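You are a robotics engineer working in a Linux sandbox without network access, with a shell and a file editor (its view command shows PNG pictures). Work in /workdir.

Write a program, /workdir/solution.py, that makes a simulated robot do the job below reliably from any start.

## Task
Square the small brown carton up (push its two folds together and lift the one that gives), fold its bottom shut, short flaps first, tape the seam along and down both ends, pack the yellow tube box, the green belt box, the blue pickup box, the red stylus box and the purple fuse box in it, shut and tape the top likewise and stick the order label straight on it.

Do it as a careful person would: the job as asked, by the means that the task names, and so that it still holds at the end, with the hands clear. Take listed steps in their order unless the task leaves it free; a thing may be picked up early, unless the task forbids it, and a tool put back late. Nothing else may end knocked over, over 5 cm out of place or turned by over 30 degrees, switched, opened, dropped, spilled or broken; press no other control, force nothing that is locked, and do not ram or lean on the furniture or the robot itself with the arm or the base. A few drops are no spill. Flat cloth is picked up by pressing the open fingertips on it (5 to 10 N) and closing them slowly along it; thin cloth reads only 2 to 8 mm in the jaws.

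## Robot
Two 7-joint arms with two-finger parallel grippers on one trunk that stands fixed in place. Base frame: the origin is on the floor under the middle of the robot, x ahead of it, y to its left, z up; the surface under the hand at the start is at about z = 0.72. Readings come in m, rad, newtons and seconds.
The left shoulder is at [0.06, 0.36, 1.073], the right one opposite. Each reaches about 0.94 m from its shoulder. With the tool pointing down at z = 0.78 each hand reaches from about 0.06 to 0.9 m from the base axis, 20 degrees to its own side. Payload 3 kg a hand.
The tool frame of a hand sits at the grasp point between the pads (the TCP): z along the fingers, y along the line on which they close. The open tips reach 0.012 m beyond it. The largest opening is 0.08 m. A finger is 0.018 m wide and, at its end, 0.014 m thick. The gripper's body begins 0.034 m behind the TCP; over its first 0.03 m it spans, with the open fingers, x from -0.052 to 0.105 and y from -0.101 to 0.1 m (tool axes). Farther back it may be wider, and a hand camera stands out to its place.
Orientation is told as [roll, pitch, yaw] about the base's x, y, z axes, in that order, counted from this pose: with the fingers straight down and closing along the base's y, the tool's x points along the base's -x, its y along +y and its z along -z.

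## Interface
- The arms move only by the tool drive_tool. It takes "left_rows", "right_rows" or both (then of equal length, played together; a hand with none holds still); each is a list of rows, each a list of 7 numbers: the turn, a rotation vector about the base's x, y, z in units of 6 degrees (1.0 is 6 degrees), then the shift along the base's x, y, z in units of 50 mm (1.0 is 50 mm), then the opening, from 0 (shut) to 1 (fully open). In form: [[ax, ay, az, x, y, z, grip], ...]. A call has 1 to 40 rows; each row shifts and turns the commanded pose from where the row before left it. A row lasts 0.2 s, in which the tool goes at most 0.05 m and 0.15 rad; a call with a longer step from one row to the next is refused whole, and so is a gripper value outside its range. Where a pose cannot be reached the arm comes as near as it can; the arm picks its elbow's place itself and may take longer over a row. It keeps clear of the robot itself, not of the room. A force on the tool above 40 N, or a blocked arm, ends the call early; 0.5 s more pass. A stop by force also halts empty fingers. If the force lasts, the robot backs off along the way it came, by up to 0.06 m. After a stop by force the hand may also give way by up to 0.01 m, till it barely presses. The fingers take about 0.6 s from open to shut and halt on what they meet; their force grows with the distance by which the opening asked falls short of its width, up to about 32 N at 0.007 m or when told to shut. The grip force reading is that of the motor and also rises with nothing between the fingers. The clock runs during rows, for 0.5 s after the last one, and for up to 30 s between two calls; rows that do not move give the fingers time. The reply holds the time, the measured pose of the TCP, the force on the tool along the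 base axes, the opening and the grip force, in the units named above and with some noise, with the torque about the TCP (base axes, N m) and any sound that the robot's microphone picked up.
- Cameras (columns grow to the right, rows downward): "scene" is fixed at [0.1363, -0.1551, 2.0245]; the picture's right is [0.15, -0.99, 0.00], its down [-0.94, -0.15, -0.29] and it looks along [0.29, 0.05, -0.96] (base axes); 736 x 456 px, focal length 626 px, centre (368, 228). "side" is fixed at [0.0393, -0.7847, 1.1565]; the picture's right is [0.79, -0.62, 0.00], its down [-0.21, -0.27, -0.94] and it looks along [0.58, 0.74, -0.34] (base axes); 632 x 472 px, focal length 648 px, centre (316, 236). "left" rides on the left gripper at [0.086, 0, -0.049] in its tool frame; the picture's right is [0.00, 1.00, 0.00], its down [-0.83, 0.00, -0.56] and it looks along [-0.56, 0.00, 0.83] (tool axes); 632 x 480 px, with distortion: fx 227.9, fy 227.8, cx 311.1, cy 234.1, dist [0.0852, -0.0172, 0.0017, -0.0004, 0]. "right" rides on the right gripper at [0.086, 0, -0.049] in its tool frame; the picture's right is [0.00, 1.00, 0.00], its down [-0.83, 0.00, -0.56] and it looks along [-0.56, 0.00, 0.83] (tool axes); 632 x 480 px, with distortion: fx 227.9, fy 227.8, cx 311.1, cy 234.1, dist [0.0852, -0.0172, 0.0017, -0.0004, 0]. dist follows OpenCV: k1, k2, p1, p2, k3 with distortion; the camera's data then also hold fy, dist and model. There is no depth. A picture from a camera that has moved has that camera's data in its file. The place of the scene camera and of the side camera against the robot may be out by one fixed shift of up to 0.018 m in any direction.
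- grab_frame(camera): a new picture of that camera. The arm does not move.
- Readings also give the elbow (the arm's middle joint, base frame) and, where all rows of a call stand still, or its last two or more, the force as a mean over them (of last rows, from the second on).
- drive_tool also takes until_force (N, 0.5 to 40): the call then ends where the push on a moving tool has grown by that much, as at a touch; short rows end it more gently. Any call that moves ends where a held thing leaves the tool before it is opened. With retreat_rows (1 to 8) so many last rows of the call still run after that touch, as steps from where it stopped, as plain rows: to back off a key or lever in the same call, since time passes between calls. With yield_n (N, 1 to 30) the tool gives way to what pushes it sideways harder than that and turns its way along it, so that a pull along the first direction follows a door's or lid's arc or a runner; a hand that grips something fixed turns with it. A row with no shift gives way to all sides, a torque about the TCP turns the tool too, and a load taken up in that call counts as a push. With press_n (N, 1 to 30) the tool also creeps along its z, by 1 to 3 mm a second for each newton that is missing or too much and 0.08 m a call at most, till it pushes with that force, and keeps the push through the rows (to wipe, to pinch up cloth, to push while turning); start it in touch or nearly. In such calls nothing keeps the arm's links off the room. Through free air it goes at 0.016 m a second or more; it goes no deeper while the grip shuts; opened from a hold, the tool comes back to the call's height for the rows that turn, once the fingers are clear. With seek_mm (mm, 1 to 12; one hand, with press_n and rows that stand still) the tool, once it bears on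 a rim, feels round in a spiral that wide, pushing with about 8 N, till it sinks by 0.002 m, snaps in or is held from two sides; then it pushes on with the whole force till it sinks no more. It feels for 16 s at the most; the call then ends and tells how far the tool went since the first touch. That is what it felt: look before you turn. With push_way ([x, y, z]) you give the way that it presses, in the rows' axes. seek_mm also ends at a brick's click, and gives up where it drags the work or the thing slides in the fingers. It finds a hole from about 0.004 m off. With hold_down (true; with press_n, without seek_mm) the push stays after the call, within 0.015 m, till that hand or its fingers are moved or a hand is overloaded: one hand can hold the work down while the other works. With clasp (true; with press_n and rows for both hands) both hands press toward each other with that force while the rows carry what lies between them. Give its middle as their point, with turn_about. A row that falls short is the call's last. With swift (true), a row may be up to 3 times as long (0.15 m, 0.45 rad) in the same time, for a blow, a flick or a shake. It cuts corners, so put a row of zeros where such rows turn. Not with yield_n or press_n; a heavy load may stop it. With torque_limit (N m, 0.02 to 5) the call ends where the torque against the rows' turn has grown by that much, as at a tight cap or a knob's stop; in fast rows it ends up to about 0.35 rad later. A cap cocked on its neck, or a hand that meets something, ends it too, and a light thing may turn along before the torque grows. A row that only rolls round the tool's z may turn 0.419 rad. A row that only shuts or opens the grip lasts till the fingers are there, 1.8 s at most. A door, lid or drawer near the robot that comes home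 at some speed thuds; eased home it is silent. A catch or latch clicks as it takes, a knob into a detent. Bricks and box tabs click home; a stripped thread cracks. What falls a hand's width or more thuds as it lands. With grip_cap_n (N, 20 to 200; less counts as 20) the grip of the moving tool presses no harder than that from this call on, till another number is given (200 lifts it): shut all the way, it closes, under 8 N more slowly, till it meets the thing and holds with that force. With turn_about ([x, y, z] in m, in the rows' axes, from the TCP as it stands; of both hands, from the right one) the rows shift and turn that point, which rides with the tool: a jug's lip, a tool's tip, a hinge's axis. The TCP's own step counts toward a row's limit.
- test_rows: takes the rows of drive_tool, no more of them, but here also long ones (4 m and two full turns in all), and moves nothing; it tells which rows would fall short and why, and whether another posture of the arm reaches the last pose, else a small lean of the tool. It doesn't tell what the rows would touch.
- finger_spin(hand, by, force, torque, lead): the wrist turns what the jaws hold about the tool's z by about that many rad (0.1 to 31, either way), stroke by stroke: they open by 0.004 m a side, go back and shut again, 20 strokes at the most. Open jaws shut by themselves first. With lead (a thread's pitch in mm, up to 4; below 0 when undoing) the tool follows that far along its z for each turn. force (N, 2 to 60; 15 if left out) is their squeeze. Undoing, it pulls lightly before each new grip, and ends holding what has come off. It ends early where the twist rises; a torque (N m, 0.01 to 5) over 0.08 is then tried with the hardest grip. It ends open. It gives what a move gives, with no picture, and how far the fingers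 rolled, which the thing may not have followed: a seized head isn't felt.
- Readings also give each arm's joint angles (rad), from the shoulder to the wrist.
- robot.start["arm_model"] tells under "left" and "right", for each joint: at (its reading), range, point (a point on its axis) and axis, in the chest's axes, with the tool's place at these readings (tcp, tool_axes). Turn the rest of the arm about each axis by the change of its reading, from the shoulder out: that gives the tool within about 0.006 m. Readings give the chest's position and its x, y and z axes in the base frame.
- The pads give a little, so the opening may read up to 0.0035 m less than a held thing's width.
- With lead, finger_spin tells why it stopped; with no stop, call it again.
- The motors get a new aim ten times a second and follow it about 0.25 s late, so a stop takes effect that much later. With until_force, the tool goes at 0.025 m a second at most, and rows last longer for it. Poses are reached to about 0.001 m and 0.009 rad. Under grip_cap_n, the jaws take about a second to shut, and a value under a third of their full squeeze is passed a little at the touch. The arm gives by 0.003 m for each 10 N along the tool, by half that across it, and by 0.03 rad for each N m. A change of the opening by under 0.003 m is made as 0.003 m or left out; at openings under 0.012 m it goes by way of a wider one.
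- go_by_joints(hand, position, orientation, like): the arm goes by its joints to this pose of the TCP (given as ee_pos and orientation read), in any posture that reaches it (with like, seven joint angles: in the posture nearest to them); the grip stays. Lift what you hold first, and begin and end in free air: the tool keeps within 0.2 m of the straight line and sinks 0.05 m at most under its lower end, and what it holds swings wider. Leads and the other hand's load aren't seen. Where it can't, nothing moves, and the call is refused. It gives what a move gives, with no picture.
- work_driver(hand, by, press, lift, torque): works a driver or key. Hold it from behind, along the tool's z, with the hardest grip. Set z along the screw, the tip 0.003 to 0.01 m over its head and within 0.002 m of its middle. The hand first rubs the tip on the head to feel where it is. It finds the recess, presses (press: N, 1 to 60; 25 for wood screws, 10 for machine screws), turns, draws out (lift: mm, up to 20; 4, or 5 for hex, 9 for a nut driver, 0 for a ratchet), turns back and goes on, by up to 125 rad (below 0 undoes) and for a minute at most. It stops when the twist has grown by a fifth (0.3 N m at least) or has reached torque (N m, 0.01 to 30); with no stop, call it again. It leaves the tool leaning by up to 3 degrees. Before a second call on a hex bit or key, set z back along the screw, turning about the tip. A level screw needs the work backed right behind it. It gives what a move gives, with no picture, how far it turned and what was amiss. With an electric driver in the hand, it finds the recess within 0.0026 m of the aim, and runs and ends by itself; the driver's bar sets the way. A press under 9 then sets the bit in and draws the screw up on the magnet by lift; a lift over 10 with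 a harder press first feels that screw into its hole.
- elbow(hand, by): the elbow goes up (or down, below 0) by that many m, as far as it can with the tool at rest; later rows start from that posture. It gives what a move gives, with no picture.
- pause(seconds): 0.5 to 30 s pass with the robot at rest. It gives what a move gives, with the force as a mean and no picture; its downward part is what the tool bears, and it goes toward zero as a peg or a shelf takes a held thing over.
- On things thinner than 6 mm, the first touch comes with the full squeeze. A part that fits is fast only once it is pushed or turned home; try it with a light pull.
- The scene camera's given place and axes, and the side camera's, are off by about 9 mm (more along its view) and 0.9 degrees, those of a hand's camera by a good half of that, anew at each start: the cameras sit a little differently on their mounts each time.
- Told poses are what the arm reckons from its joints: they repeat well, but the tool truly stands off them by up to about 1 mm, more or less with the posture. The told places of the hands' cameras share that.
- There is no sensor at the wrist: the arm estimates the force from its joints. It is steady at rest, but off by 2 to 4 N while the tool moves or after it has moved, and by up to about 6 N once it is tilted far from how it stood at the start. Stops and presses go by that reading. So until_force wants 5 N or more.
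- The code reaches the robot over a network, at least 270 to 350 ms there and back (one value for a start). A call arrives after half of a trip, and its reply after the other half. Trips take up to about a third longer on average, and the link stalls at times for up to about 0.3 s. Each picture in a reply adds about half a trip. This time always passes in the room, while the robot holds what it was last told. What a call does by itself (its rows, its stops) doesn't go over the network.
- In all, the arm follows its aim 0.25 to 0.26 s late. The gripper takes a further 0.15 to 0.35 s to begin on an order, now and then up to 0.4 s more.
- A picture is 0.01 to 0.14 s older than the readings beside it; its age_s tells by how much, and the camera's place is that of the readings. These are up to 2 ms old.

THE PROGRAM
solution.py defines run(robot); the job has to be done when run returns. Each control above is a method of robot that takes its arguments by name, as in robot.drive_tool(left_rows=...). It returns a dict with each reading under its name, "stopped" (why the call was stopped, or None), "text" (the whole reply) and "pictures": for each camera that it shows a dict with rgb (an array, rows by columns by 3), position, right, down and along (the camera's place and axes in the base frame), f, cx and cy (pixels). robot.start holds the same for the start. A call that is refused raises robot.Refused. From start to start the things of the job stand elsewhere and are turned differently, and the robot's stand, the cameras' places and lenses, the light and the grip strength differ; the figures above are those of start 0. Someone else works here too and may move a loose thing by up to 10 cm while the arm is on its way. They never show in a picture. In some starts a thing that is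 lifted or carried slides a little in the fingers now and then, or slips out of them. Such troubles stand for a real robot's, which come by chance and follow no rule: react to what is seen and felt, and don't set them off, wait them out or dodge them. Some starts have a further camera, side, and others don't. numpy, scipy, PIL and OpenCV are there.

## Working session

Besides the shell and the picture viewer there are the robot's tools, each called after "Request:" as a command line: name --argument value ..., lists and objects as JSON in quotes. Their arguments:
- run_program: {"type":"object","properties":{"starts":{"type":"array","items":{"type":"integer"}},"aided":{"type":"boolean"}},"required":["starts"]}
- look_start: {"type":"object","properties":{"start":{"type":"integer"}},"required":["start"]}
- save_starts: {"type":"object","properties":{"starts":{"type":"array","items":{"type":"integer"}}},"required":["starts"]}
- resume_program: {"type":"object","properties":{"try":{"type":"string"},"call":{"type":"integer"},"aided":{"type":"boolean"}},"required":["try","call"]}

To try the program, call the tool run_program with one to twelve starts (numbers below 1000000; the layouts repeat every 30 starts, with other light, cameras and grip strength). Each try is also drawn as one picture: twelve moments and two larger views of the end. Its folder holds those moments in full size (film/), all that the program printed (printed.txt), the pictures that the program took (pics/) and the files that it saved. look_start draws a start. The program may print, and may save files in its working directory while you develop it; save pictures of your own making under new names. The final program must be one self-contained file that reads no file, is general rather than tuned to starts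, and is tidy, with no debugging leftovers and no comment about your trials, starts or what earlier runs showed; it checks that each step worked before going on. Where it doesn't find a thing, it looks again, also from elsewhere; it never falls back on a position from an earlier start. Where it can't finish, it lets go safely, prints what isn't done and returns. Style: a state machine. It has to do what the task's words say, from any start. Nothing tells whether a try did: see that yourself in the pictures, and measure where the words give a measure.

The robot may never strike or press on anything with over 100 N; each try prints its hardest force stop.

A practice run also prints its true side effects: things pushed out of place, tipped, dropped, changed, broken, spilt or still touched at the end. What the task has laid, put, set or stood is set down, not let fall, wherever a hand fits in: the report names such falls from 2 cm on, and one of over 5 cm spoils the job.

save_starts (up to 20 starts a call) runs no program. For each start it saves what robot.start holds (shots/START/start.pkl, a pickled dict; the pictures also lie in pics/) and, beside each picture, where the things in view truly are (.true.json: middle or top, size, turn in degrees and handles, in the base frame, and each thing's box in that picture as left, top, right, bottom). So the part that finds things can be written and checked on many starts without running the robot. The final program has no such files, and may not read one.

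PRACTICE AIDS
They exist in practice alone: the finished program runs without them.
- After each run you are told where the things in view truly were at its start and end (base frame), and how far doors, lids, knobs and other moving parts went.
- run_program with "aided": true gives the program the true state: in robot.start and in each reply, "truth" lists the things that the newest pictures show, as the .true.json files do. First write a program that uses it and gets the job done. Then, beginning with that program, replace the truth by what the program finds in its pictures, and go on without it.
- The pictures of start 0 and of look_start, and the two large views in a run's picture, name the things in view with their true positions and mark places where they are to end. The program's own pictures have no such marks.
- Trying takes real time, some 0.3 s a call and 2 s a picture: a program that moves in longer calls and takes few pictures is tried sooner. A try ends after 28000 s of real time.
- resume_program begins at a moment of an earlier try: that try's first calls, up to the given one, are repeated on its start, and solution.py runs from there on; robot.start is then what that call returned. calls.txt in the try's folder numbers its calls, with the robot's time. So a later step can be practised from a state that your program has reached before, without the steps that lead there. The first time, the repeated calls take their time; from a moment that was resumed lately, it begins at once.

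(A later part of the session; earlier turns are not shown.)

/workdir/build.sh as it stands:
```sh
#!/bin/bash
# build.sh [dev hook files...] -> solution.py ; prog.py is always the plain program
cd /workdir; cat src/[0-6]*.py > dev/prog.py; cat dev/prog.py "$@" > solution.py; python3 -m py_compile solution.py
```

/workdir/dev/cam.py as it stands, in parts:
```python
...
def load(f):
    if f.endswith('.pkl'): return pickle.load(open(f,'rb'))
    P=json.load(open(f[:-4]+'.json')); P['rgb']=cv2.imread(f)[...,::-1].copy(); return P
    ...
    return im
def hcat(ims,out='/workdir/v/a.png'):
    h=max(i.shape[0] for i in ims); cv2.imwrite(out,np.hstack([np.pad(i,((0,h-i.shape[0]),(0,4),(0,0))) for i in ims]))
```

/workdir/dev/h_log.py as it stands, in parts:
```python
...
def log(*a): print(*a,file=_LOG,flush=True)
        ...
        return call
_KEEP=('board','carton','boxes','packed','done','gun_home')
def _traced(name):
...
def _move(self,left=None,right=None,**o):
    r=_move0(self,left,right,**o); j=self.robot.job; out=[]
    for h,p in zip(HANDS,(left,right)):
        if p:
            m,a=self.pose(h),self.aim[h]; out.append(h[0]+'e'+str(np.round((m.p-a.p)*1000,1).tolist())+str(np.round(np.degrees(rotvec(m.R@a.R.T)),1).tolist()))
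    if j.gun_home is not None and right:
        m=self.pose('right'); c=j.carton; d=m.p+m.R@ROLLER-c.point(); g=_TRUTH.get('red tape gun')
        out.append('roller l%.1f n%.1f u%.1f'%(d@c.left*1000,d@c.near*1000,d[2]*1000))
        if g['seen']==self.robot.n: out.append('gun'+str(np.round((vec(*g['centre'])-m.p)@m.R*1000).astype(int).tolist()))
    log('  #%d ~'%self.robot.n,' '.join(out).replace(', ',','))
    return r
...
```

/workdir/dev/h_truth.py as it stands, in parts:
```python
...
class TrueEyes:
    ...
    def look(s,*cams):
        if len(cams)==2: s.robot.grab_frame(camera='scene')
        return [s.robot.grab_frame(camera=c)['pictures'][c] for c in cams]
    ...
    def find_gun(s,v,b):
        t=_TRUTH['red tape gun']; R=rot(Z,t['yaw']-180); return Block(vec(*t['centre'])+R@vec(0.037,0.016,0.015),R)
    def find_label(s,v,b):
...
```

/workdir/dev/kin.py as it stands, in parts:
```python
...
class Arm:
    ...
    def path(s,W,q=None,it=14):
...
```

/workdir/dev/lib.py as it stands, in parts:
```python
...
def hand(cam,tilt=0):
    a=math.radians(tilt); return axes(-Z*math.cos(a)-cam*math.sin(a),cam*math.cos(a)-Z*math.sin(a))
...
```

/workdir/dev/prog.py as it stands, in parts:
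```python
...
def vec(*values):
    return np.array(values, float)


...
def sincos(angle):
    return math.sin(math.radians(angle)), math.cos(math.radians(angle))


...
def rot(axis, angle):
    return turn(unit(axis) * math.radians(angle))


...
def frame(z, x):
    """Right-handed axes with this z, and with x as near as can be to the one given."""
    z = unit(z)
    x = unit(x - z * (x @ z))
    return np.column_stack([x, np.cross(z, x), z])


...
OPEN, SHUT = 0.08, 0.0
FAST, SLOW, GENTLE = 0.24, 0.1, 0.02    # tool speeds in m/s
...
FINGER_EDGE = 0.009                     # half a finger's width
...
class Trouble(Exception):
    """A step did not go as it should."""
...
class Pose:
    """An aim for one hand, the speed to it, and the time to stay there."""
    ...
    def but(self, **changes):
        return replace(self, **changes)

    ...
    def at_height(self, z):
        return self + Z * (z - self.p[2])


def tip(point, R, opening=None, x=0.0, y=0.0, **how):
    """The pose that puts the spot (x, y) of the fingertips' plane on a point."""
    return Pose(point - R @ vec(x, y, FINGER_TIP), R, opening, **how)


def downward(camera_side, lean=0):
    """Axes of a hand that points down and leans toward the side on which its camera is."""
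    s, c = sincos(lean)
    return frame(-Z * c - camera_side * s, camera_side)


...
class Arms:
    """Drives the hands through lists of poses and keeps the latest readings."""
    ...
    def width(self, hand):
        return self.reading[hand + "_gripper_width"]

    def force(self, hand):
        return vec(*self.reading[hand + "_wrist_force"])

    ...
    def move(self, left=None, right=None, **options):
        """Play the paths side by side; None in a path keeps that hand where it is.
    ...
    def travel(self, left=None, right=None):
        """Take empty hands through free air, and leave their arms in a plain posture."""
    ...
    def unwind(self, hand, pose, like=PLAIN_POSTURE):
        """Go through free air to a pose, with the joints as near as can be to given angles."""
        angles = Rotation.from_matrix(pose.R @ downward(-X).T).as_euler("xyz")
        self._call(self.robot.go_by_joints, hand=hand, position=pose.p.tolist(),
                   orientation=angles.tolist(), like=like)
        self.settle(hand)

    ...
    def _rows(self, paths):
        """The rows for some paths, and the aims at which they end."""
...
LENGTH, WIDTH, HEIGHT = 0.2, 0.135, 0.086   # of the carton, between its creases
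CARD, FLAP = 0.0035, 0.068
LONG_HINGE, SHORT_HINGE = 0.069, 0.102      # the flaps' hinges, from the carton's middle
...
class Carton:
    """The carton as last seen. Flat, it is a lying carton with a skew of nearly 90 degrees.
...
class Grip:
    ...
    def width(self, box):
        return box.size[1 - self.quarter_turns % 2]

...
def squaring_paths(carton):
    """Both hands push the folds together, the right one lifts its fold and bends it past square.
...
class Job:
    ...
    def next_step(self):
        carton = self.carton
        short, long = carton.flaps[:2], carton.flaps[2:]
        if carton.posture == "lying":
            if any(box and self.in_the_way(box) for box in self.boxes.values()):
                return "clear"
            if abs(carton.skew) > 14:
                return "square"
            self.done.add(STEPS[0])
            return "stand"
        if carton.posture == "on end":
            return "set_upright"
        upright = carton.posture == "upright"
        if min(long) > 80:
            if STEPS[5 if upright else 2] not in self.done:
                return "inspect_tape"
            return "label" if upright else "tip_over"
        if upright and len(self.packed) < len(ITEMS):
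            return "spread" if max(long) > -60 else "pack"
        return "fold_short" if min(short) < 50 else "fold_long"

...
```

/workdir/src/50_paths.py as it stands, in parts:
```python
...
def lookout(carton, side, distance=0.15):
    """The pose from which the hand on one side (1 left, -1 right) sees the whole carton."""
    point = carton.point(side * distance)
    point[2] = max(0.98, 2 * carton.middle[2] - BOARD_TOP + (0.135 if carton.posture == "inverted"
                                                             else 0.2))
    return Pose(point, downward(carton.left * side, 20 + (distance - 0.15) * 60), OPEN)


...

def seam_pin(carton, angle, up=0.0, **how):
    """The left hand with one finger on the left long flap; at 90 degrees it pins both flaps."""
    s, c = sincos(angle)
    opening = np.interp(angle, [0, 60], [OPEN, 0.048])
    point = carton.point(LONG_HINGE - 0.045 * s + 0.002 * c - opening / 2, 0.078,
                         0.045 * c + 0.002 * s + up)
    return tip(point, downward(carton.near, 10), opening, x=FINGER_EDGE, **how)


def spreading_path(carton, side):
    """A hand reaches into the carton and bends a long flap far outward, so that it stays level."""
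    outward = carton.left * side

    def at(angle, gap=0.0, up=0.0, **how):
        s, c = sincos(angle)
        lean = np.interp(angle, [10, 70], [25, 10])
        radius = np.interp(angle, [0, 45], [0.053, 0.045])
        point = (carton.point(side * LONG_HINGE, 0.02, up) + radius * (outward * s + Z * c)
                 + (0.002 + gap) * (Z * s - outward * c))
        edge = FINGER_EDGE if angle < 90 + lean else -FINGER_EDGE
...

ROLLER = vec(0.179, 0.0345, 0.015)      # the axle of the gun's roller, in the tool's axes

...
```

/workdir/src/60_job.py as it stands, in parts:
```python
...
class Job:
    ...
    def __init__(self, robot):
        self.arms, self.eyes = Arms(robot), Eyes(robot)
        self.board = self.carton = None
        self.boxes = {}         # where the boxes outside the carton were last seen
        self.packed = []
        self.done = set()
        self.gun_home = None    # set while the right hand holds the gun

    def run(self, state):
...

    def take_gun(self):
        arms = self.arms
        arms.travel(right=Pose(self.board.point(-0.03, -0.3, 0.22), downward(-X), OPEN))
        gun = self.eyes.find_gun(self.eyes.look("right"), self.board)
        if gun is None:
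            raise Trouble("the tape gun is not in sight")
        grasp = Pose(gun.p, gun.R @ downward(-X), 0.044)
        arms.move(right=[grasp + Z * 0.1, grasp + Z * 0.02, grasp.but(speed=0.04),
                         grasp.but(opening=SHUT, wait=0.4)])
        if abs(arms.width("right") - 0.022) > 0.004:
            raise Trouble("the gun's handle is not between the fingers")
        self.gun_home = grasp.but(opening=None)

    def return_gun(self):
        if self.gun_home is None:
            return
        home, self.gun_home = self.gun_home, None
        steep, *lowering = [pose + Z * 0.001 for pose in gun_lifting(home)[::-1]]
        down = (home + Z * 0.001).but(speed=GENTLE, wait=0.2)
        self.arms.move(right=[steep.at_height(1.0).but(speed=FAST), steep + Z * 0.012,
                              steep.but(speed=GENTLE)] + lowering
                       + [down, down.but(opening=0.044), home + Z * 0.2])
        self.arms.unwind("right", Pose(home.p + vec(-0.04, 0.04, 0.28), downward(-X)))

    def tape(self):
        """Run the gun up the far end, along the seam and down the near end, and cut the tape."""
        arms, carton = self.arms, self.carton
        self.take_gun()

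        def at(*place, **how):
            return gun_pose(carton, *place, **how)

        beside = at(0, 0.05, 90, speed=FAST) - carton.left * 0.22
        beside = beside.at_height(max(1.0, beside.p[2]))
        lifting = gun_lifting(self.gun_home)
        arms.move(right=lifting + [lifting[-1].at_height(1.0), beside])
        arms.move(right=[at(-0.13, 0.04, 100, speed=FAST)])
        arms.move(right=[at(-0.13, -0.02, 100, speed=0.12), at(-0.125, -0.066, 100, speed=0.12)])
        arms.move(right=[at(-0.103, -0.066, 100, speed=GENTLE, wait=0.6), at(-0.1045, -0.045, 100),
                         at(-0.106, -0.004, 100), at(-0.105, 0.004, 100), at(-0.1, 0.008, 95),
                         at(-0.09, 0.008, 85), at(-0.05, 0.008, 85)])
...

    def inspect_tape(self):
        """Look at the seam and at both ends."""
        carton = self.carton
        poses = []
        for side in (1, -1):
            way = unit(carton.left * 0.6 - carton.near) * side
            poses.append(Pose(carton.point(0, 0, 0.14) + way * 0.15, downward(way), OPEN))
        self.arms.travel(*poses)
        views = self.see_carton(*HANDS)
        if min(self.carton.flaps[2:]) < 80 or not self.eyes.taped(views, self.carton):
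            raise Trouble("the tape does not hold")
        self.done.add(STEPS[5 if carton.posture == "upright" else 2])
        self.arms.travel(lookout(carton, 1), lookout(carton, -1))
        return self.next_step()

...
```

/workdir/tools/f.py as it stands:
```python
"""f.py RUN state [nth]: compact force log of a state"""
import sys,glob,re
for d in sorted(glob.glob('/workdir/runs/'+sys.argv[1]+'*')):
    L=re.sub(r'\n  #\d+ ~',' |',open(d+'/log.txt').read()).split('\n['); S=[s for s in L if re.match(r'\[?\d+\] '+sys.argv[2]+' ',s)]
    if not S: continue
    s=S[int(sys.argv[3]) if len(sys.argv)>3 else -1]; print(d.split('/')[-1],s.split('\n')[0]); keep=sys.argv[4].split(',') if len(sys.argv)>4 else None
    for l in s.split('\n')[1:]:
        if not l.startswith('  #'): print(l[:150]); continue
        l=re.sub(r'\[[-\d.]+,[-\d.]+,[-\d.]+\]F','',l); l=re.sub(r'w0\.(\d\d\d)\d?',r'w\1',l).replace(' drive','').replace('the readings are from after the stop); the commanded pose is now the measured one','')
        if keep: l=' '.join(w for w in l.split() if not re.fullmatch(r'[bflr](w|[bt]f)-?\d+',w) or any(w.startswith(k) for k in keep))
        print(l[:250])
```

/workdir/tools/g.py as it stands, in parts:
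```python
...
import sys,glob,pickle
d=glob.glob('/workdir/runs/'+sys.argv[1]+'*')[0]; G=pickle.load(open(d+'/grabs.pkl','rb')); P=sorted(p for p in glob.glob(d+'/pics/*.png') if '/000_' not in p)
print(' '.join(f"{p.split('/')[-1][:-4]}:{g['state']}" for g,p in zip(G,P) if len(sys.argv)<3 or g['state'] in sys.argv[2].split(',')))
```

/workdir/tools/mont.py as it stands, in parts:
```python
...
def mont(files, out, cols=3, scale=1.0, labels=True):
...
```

```bash
cd /workdir; cat > tools/it.py <<'E'
"""it.py RUN: crops of the inspect_tape pictures"""
import sys,glob,pickle,cv2,numpy as np
sys.path.insert(0,'/workdir'); from tools.mont import mont
ims=[]
for d in sorted(glob.glob('/workdir/runs/'+sys.argv[1]+'*')):
    G=pickle.load(open(d+'/grabs.pkl','rb')); P=sorted(p for p in glob.glob(d+'/pics/*.png') if '/000_' not in p)
    for g,p in zip(G,P):
        if g['state']=='inspect_tape' and g['cam']!='scene':
            i=cv2.imread(p)[150:370,215:435].astype(float); i=np.clip(i*150/np.percentile(i,80),0,255).astype(np.uint8); i=cv2.resize(i,None,fx=1.3,fy=1.3,interpolation=cv2.INTER_CUBIC)
            cv2.putText(i,d.split('_')[-1]+' '+p.split('/')[-1][:-4],(3,14),0,0.5,(0,255,255),1); ims.append(i)
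mont(ims,'/workdir/v/a.png',min(6,len(ims)))
E
python3 tools/it.py 059; for s in 4 6 13 1; do python3 tools/f.py 059_start$s fold_long 0 x | sed -n 4p | cut -c1-200; done; grep -n "heard" -B0 runs/059_start6/log.txt | head -3 | cut -c1-200
```

```text
#54 t132 l[1,1,7]w0.0 C[0.556,-0.131,0.841]y7t90 | le[-0.0,-0.9,4.6][-0.5,0.3,-0.3]
#38 t102 l[2,-1,9]w0.0 C[0.595,-0.18,0.841]y-1t90 | le[-0.4,-1.2,4.9][-0.1,-0.1,-0.1]
#65 t155 l[-2,-1,8]w0.0 C[0.555,-0.08,0.841]y6t90 | le[1.2,-1.2,4.2][-0.3,-0.2,0.0]
#38 t104 l[-3,-2,10]w0.0 C[0.609,-0.047,0.841]y-1t90 | le[-0.6,-0.1,4.3][-0.3,-0.1,0.2]
83:  #56 t140 drive r[0.7655,-0.1336,1.0203]F[6,0,-5]w0.0227  heard: rip C[0.594,-0.18,0.841]y-1t90 bbf90 bw93 fbf90 lbf90 ltf0 lw87 rbf90
--
86:  #57 t142 drive r[0.7654,-0.1335,1.0323]F[6,1,-6]w0.0227  heard: rip C[0.594,-0.18,0.841]y-1t90 bbf90 bw93 fbf90 lbf90 ltf0 lw87 rbf90
```

View /workdir/v/a.png

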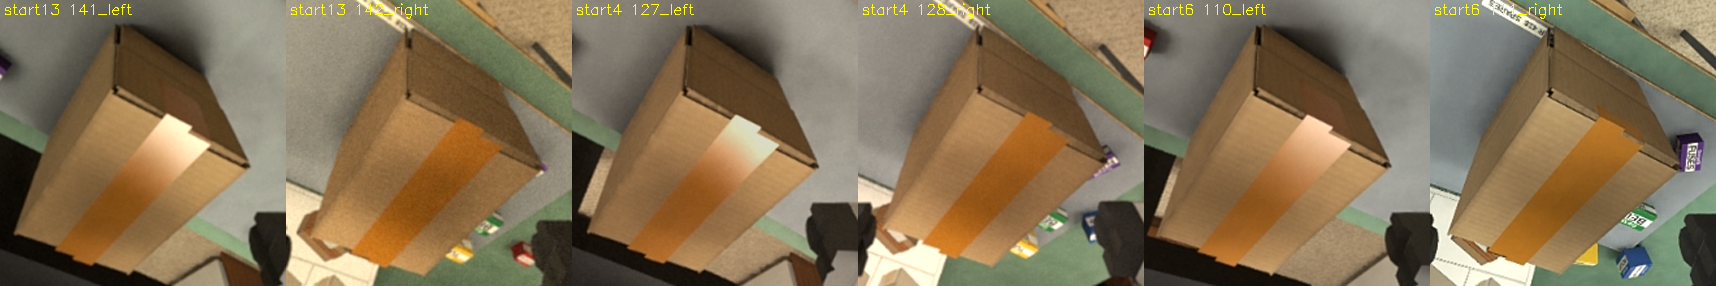

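```bash
cd /workdir; for s in 4 6 13; do echo == $s; python3 tools/f.py 059_start$s tape 0 x | grep -v '^  S' | tail -6 | cut -c1-170; done; python3 tools/f.py 059_start6 square 0 | cut -c1-220;  python3 tools/f.py 059_start13 square 0 | cut -c1-220; python3 - <<'E'
import sys; sys.path.insert(0,'dev')
from prog import *
c=Carton('lying',0.535,0.051,0,88)
l,r=squaring_paths(c)
class R: 
    start={}
A=Arms.__new__(Arms); A.aim={'left':l[2].but(opening=0),'right':r[2]}
n=0
for k in range(3,len(l)):
    rows,_=A._rows({'left':l[3:k+1],'right':r[3:k+1]}); print(k,len(rows['left']),np.round(l[k].p,4),np.round(r[k].p,4))
E
```

```text
== 4
#96 t220 r[1,-1,-5]w021 heard: rip, snap C[0.554,-0.131,0.842]y7t90 | re[0.3,-0.3,0.7][-0.6,0.0,-0.2] roller l-2.1 n160.0 u102.6 gun[42,-18,17]
#97 t223 l[1,0,-2]w079 r[3,0,-5]w021 C[0.553,-0.131,0.841]y7t90 | le[-0.5,0.5,0.4][0.4,-0.1,-0.1] re[0.8,-0.9,-0.0][-0.1,-0.4,-0.1] roller l-221.3 n-1.8 u51.7 gun[42,-17,
#98 t225 l[2,0,-1]w079 C[0.553,-0.131,0.841]y7t90 | le[-0.4,1.0,0.2][0.6,-0.0,-0.0]
#99 t234 r[0,0,-1]w044 C[0.553,-0.131,0.841]y7t90
#100 t236 r[0,2,-1]w044 C[0.553,-0.131,0.841]y7t90 | re[0.7,-0.9,1.4][-0.0,0.1,0.2]
#101 t238 go_by r[0,0,-2]w044 C[0.553,-0.131,0.841]y7t90
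== 6
#80 t192 r[1,1,-4]w022 heard: snap C[0.595,-0.18,0.841]y-1t90 | re[-0.6,-0.4,0.6][0.5,-0.4,0.1] roller l1.1 n159.3 u102.7 gun[38,-17,15]
#81 t195 l[3,-2,0]w080 r[1,2,-3]w022 C[0.595,-0.18,0.841]y-1t90 | le[-0.6,0.7,1.1][0.1,0.1,0.1] re[-0.5,-0.3,-0.2][0.1,-0.2,-0.0] roller l-219.8 n0.0 u51.7 gun[38,-17,14]
#82 t196 l[1,-2,1]w080 C[0.595,-0.18,0.841]y-1t90 | le[-0.4,0.7,0.5][-0.1,-0.1,-0.2]
#83 t206 r[0,1,1]w044 C[0.595,-0.18,0.841]y-1t90
#84 t208 r[0,1,-1]w044 C[0.595,-0.18,0.841]y-1t90 | re[-0.3,-1.2,0.0][0.2,-0.3,0.2]
#85 t210 go_by r[0,0,0]w044 C[0.595,-0.18,0.841]y-1t90
== 13
#107 t243 r[-1,0,-8]w021 heard: rip, snap C[0.554,-0.08,0.841]y6t90 | re[0.1,1.0,0.8][-0.2,0.4,-0.0] roller l0.3 n161.2 u102.8 gun[42,-17,16]
#108 t246 l[2,1,1]w0.08 r[-1,0,-7]w021 C[0.553,-0.08,0.841]y6t90 | le[1.1,-0.3,1.1][0.0,0.1,0.0] re[0.2,0.5,-0.1][-0.0,0.0,0.1] roller l-219.6 n-0.2 u51.9 gun[41,-17,16]
#109 t248 l[0,1,1]w0.08 C[0.553,-0.08,0.841]y6t90 | le[1.9,0.0,0.8][-0.1,0.1,0.1]
#110 t257 r[-1,1,1]w044 C[0.553,-0.08,0.841]y6t90
#111 t258 r[0,0,-1]w044 C[0.553,-0.08,0.841]y6t90 | re[-0.4,0.9,1.0][-0.1,0.0,-0.2]
#112 t260 go_by r[-2,-1,2]w044 C[0.553,-0.08,0.841]y6t90
059_start6 1] square t=14 lying 0.635 -0.149 y0.0 s88 [0 0 0 0]
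  #13 t19 l[0,-1,1]w0.0 r[2,0,2]w080  C[0.635,-0.082,0.732]y-90t0 bbf0 bw178 lbf0 lw2 rbf-0 rtf-0 rw2 | le[-0.1,0.6,-0.2][0.1,0.2,-0.2] re[0.0,0.1,0.4][0.2,0.1,0.2]
  #14 t28 l[2,2,-4]w0.0 r[-2,-6,13]w079  C[0.637,-0.176,0.736]y-91t2 bbf0 btf0 bw103 lbf0 ltf0 lw77 rbf-0 rw77
  #15 t37 l[0,-1,1]w0.0 r[0,1,1]w080  C[0.637,-0.173,0.732]y-91t0 bbf0 btf0 bw55 fbf0 lw125 rbf-0 rtf0 rw125
  #16 t40 l[0,-1,1]w0.0 r[0,0,1]w080  C[0.637,-0.173,0.732]y-91t0 bbf0 btf0 bw95 lbf0 ltf0 lw85 rbf-0 rw85 | le[0.0,0.5,-0.9][0.0,-0.0,-0.2] re[0.0,0.5,-0.3][0.3,0.0,0.0]
059_start13 3] square t=63 lying 0.585 -0.050 y0.0 s88 [0 0 0 0]
  #40 t72 l[2,1,1]w0.0 r[-1,0,2]w0.08  C[0.585,0.017,0.732]y-90t0 bbf0 bw178 ltf0 lw2 rbf-0 rtf-0 rw2 | le[0.8,0.7,-1.0][0.0,0.1,-0.2] re[-0.9,0.5,-0.1][0.3,-0.1,0.2]
  #41 t81 l[2,3,-5]w0.0 r[-3,-5,13]w0.08  C[0.588,-0.077,0.736]y-91t2 bbf0 btf0 bw103 lbf0 ltf0 lw77 rbf-0 rw77
  #42 t90 l[0,1,0]w0.0 r[0,0,0]w0.08  C[0.588,-0.074,0.732]y-91t0 bbf0 btf0 bw56 fbf0 lw124 rbf-0 rtf0 rw124
  #43 t92 l[0,1,-1]w0.0 r[2,-1,1]w0.08  C[0.588,-0.074,0.732]y-91t0 bbf0 btf0 bw95 lbf0 ltf0 lw85 rbf-0 rw85 | le[0.2,1.5,-1.1][0.2,0.3,0.0] re[-0.5,0.5,-0.1][0.1,-0.0,-0.2]
3 6 [0.535  0.217  0.7445] [ 0.52   -0.0693  0.7566]
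4 8 [0.535  0.2165 0.7445] [ 0.52   -0.0694  0.7636]
5 10 [0.535  0.2178 0.7445] [ 0.52   -0.0716  0.7706]
6 12 [0.535  0.2182 0.7445] [ 0.52   -0.0737  0.7799]
7 14 [0.535  0.2171 0.7445] [ 0.52   -0.075   0.7891]
8 16 [0.535  0.2162 0.7451] [ 0.52   -0.0764  0.798 ]
9 18 [0.535  0.2132 0.7459] [ 0.52   -0.077   0.8089]
10 20 [0.535  0.2063 0.7467] [ 0.52   -0.0777  0.8194]
11 24 [0.535  0.1891 0.7478] [ 0.52   -0.0789  0.8386]
12 27 [0.535  0.1723 0.7485] [ 0.52   -0.0796  0.8553]
13 30 [0.535  0.1544 0.7484] [ 0.52   -0.0802  0.8688]
14 34 [0.535  0.1334 0.7484] [ 0.52   -0.0808  0.8787]
15 40 [0.535  0.1384 0.7484] [ 0.52   -0.0703  0.8736]
16 43 [0.535  0.1474 0.7584] [ 0.52   -0.0611  0.875 ]
17 46 [0.535  0.1634 0.7884] [ 0.52   -0.033   0.8765]
18 48 [0.535  0.1934 0.8384] [ 0.52   -0.0096  0.8746]
19 50 [0.535  0.2134 0.9084] [0.52   0.0129 0.8687]
```

```bash
cd /workdir; python3 - <<'E'
import re
p='src/50_paths.py'; s=open(p).read()
i=s.index('ROLLER = vec(')
s=s[:i]+'''ROLLER = vec(0.172, 0.0345, 0.015)      # the axle of the gun's roller, in the tool's axes
END_WALL = LENGTH / 2 + CARD + 0.012    # where that axle is when the roller touches an end


def gun_lifting(grasp):
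    """The hand raises the gun's handle while the board bears its head, till it hangs steeply.

    Lifted level, the gun would swivel between the pads.
    """
    path = []
    for angle in (4, 10, 18, 27, 36, 45):
        s, c = sincos(angle)
        path.append(Pose(grasp.p + Z * (0.18 * s + 0.044 * (c - 1)), grasp.R @ rot(Y, -angle),
                         speed=SLOW))
    return path


def gun_pose(carton, slide, near, up, slope, speed=0.05, wait=0.0):
    """The right hand with the gun's roller at a place over the seam and its handle at a slope."""
    s, c = sincos(slope)
    R = frame(carton.left, -(carton.near * c + Z * s))
    R = rot(Z, -carton.skew * np.interp(up, [-0.01, 0.005], [1, 0])) @ R   # flat on the end walls
    return Pose(carton.point(0, near, up + 0.002) - R @ (ROLLER + slide), R, None, speed, wait)
'''
s=s.replace('''def seam_pin(carton, angle, up=0.0, **how):
    """The left hand with one finger on the left long flap; at 90 degrees it pins both flaps."""
    s, c = sincos(angle)
    opening = np.interp(angle, [0, 60], [OPEN, 0.048])
    point = carton.point(LONG_HINGE - 0.045 * s + 0.002 * c - opening / 2, 0.078,
                         0.045 * c + 0.002 * s + up)
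    return tip(point, downward(carton.near, 10), opening, x=FINGER_EDGE, **how)
''','''def seam_pin(carton, angle, up=0.0, **how):
    """The left hand with one finger on the left long flap; at 90 degrees it pins both flaps."""
    s, c = sincos(angle)
    opening = np.interp(angle, [0, 60], [OPEN, 0.048])
    point = carton.point(LONG_HINGE - 0.045 * s + 0.002 * c - opening / 2, 0.078,
                         0.045 * c + 0.002 * s + up)
    return tip(point, downward(carton.near, 10), opening, x=FINGER_EDGE, **how)


def middle_pin(carton, up, **how):
    """The left hand on the shut seam, where it keeps the gun from tipping the carton."""
    return tip(carton.point(0, 0.04, 0.002 + up), downward(carton.near, 15), x=FINGER_EDGE, **how)


def side_pin(carton, up, **how):
    """The left hand on the shut carton, clear of the gun's way."""
    return tip(carton.point(0.052, 0, 0.002 + up), downward(carton.left, 45), OPEN, x=FINGER_EDGE,
               **how)
''')
open(p,'w').write(s)
p='src/60_job.py'; s=open(p).read()
a=s.index('    def take_gun(self):'); b=s.index('    def inspect_tape(self):')
s=s[:a]+'''    def take_gun(self):
        """Grip the handle with a finger against the roll, which braces the gun in the hand."""
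        arms = self.arms
        arms.travel(right=Pose(self.board.point(-0.03, -0.3, 0.22), downward(-X), OPEN))
        gun = self.eyes.find_gun(self.eyes.look("right"), self.board)
        if gun is None:
            raise Trouble("the tape gun is not in sight")
        grasp = Pose(gun.p, gun.R @ downward(-X), 0.044)
        self.gun_home = self.gun_home or grasp.but(opening=None)
        behind, grasp = grasp - grasp.R[:, 0] * 0.006, grasp + grasp.R[:, 0] * 0.002
        arms.move(right=[behind + Z * 0.1, behind + Z * 0.02, behind.but(speed=0.04),
                         grasp.but(speed=GENTLE), grasp.but(opening=SHUT, wait=0.4)])
        if abs(arms.width("right") - 0.022) > 0.004:
            raise Trouble("the gun's handle is not between the fingers")
        self.gun_slide = np.zeros(3)
        lifting = gun_lifting(grasp)
        arms.move(right=lifting + [lifting[-1].at_height(1.0), self.gun_beside()])

    def gun_beside(self):
        pose = gun_pose(self.carton, 0, 0, 0.05, 90, FAST) - self.carton.left * 0.22
        return pose.at_height(max(1.0, pose.p[2]))

    def see_gun_in_hand(self):
        """Measure how far the gun has slid in the fingers."""
        slide = self.eyes.find_slide(self.eyes.look("right"), self.arms.pose("right"))
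        if slide is None:
            raise Trouble("the gun does not lie straight in the hand")
        self.gun_slide = slide

    def return_gun(self):
        """Lay the gun back in its place, if the right hand has it."""
        arms, slide, self.gun_slide = self.arms, self.gun_slide, None
        if slide is None or arms.width("right") < 0.01:
            return
        home = self.gun_home - self.gun_home.R @ slide
        now, beside = arms.aim["right"].but(opening=None), self.gun_beside()
        steep, *lowering = [pose + Z * 0.001 for pose in gun_lifting(home)[::-1]]
        down = (home + Z * 0.001).but(speed=GENTLE, wait=0.2)
        path = [steep.at_height(1.0).but(speed=FAST), steep + Z * 0.012, steep.but(speed=GENTLE)]
        if (now.p - beside.p) @ self.carton.left > 0.05:
            path = [now.at_height(beside.p[2] + 0.03).but(speed=SLOW), beside] + path
        arms.move(right=path + lowering + [down, down.but(opening=0.044), home + Z * 0.2])
        arms.unwind("right", Pose(home.p + vec(-0.04, 0.04, 0.28), downward(-X)))

    def pin_seam(self):
        """Press both long flaps down near their middle with the left hand."""
        arms, carton = self.arms, self.carton
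        now = arms.aim["left"]
        if now.p[2] < carton.rim + 0.03:
            path = [(now + Z * 0.006).but(speed=0.04), middle_pin(carton, 0.002, speed=0.04)]
        else:
            path = [middle_pin(carton, 0.1).but(opening=0.048), middle_pin(carton, 0.015)]
        arms.move(path + [middle_pin(carton, -0.007, speed=GENTLE)])

    def tape(self):
        """Run the gun up the far end, along the seam and down the near end, and cut the tape."""
        arms, carton = self.arms, self.carton

        def at(*place, **how):
            return gun_pose(carton, self.gun_slide, *place, **how)

        self.pin_seam()
        for again in (True, True, False):
            self.take_gun()
            arms.move(right=[at(-0.135, 0.04, 100, speed=FAST, wait=0.2)])
            self.see_gun_in_hand()
            if not again or self.gun_slide[0] < 0.003:
                break
            self.return_gun()
        for press in (0.01, 0.02, 0.035):       # the roller has to press hard to lay tape
            wall = press - END_WALL
            arms.move(right=[at(-0.128, -0.03, 100, speed=0.12), at(-0.124, -0.068, 100, speed=SLOW),
                             at(wall, -0.068, 100, speed=GENTLE, wait=0.4), at(wall, -0.035, 100)])
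            if "rip" in arms.heard:
                break
        else:
            raise Trouble("the tape did not catch")
        arms.move(right=[at(wall, -0.008, 100), at(-0.105, 0.016, 100), at(-0.088, 0.016, 88),
                         at(-0.085, 0.008, 87, speed=GENTLE), at(-0.065, 0.008, 86)])
        pin = arms.aim["left"].but(opening=OPEN)
        arms.move([pin + Z * 0.05, pin + Z * 0.07 + carton.left * 0.14,
                   side_pin(carton, 0.05) + carton.left * 0.04, None,
                   side_pin(carton, 0.01, speed=SLOW), side_pin(carton, -0.006, speed=GENTLE)],
                  [None, None, None, at(0.04, 0.0075, 85, speed=SLOW)])
        wall = END_WALL - 0.009
        arms.move(right=[at(0.097, 0.007, 82), at(0.112, 0.008, 72), at(0.125, 0.002, 50, speed=SLOW),
                         at(0.123, -0.008, 25, speed=SLOW, wait=0.2)])
        arms.move(right=[at(wall, -0.016, 25, speed=GENTLE), at(wall, -0.055, 25, speed=0.03, wait=0.2)])
        arms.move(right=[at(0.114, -0.06, 42), at(0.118, -0.064, 53, wait=0.4)])
        arms.move(right=[at(0.16, -0.045, 55, speed=0.15), at(0.16, 0.1, 80, speed=0.15)])
        arms.move([side_pin(carton, 0.06) + carton.left * 0.03], [None, self.gun_beside()])
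        arms.travel(lookout(carton, 1, 0.2))
        self.return_gun()
        return "inspect_tape"

'''+s[b:]
s=s.replace('''        self.gun_home = None    # set while the right hand holds the gun
''','''        self.gun_home = None    # the grasp on the gun where it first lay
        self.gun_slide = None   # how far it has slid in the right hand, while that holds it
''')
open(p,'w').write(s)
p='dev/h_truth.py'; s=open(p).read()
s=s.replace("R@vec(0.037,0.016,0.015),R)","R@vec(0.030,0.016,0.015),R)\n    def find_slide(s,v,m):\n        g=(vec(*_TRUTH['red tape gun']['centre'])-m.p)@m.R; log('  slide',np.round(g*1000,1),_TRUTH['red tape gun']['seen'],s.robot.n); return vec(g[0]-0.030,0,0)")
open(p,'w').write(s)
p='dev/h_log.py'; s=open(p).read()
s=s.replace("'gun_home')","'gun_home','gun_slide')").replace("if j.gun_home is not None and right:","if j.gun_slide is not None and right:")
s=s.replace("m.p+m.R@ROLLER-c.point()","m.p+m.R@(ROLLER+j.gun_slide)-c.point()").replace("""        if g['seen']==self.robot.n:""","""        F=self.force('right'); out.append('Fn%.1f Fz%.1f Tz%.2f'%(F@c.near,F[2],vec(*self.reading['right_ft_torque'])@m.R[:,2]))
        if g['seen']==self.robot.n:""")
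open(p,'w').write(s)
E
cat > dev/h_opt.py <<'E'

STOP_AT=('tip_over',None); MAX_TROUBLES=2
E
cat > tools/t.py <<'E'
"""t.py RUN [nth]: compact log of the tape state"""
import sys,glob,re
for d in sorted(glob.glob('/workdir/runs/'+sys.argv[1]+'*')):
    L=re.sub(r'\n  #\d+ ~',' |',open(d+'/log.txt').read()).split('\n['); S=[s for s in L if re.match(r'\[?\d+\] tape ',s)]
    for s in (S if len(sys.argv)<3 else S[int(sys.argv[2]):][:1]):
        print(d.split('/')[-1],s.split('\n')[0])
        for l in s.split('\n')[1:]:
            if not l.startswith('  #'): print(l[:150]); continue
            g=lambda p: ' '.join(re.findall(p,l))
            if 'roller' in l or 'stopped' in l or 'reach' in l or 'left_' in l or ' l[' in l: print('  ',g(r' (t\d+) '),g(r' l\[[^]]*\](F\[[^]]*\])'),g(r'roller l\S+ (.*)'),g(r'r\[[^]]*\]F\[[^]]*\](w\S+)'),g(r'C\[\S+'),g(r'heard: ([a-z, ]*)'),g(r'stopped.{60}'),g(r'\w+ hand out of reach.{100}'))
E
./build.sh dev/h_log.py dev/h_truth.py dev/h_opt.py
```

```text
(no output)
```

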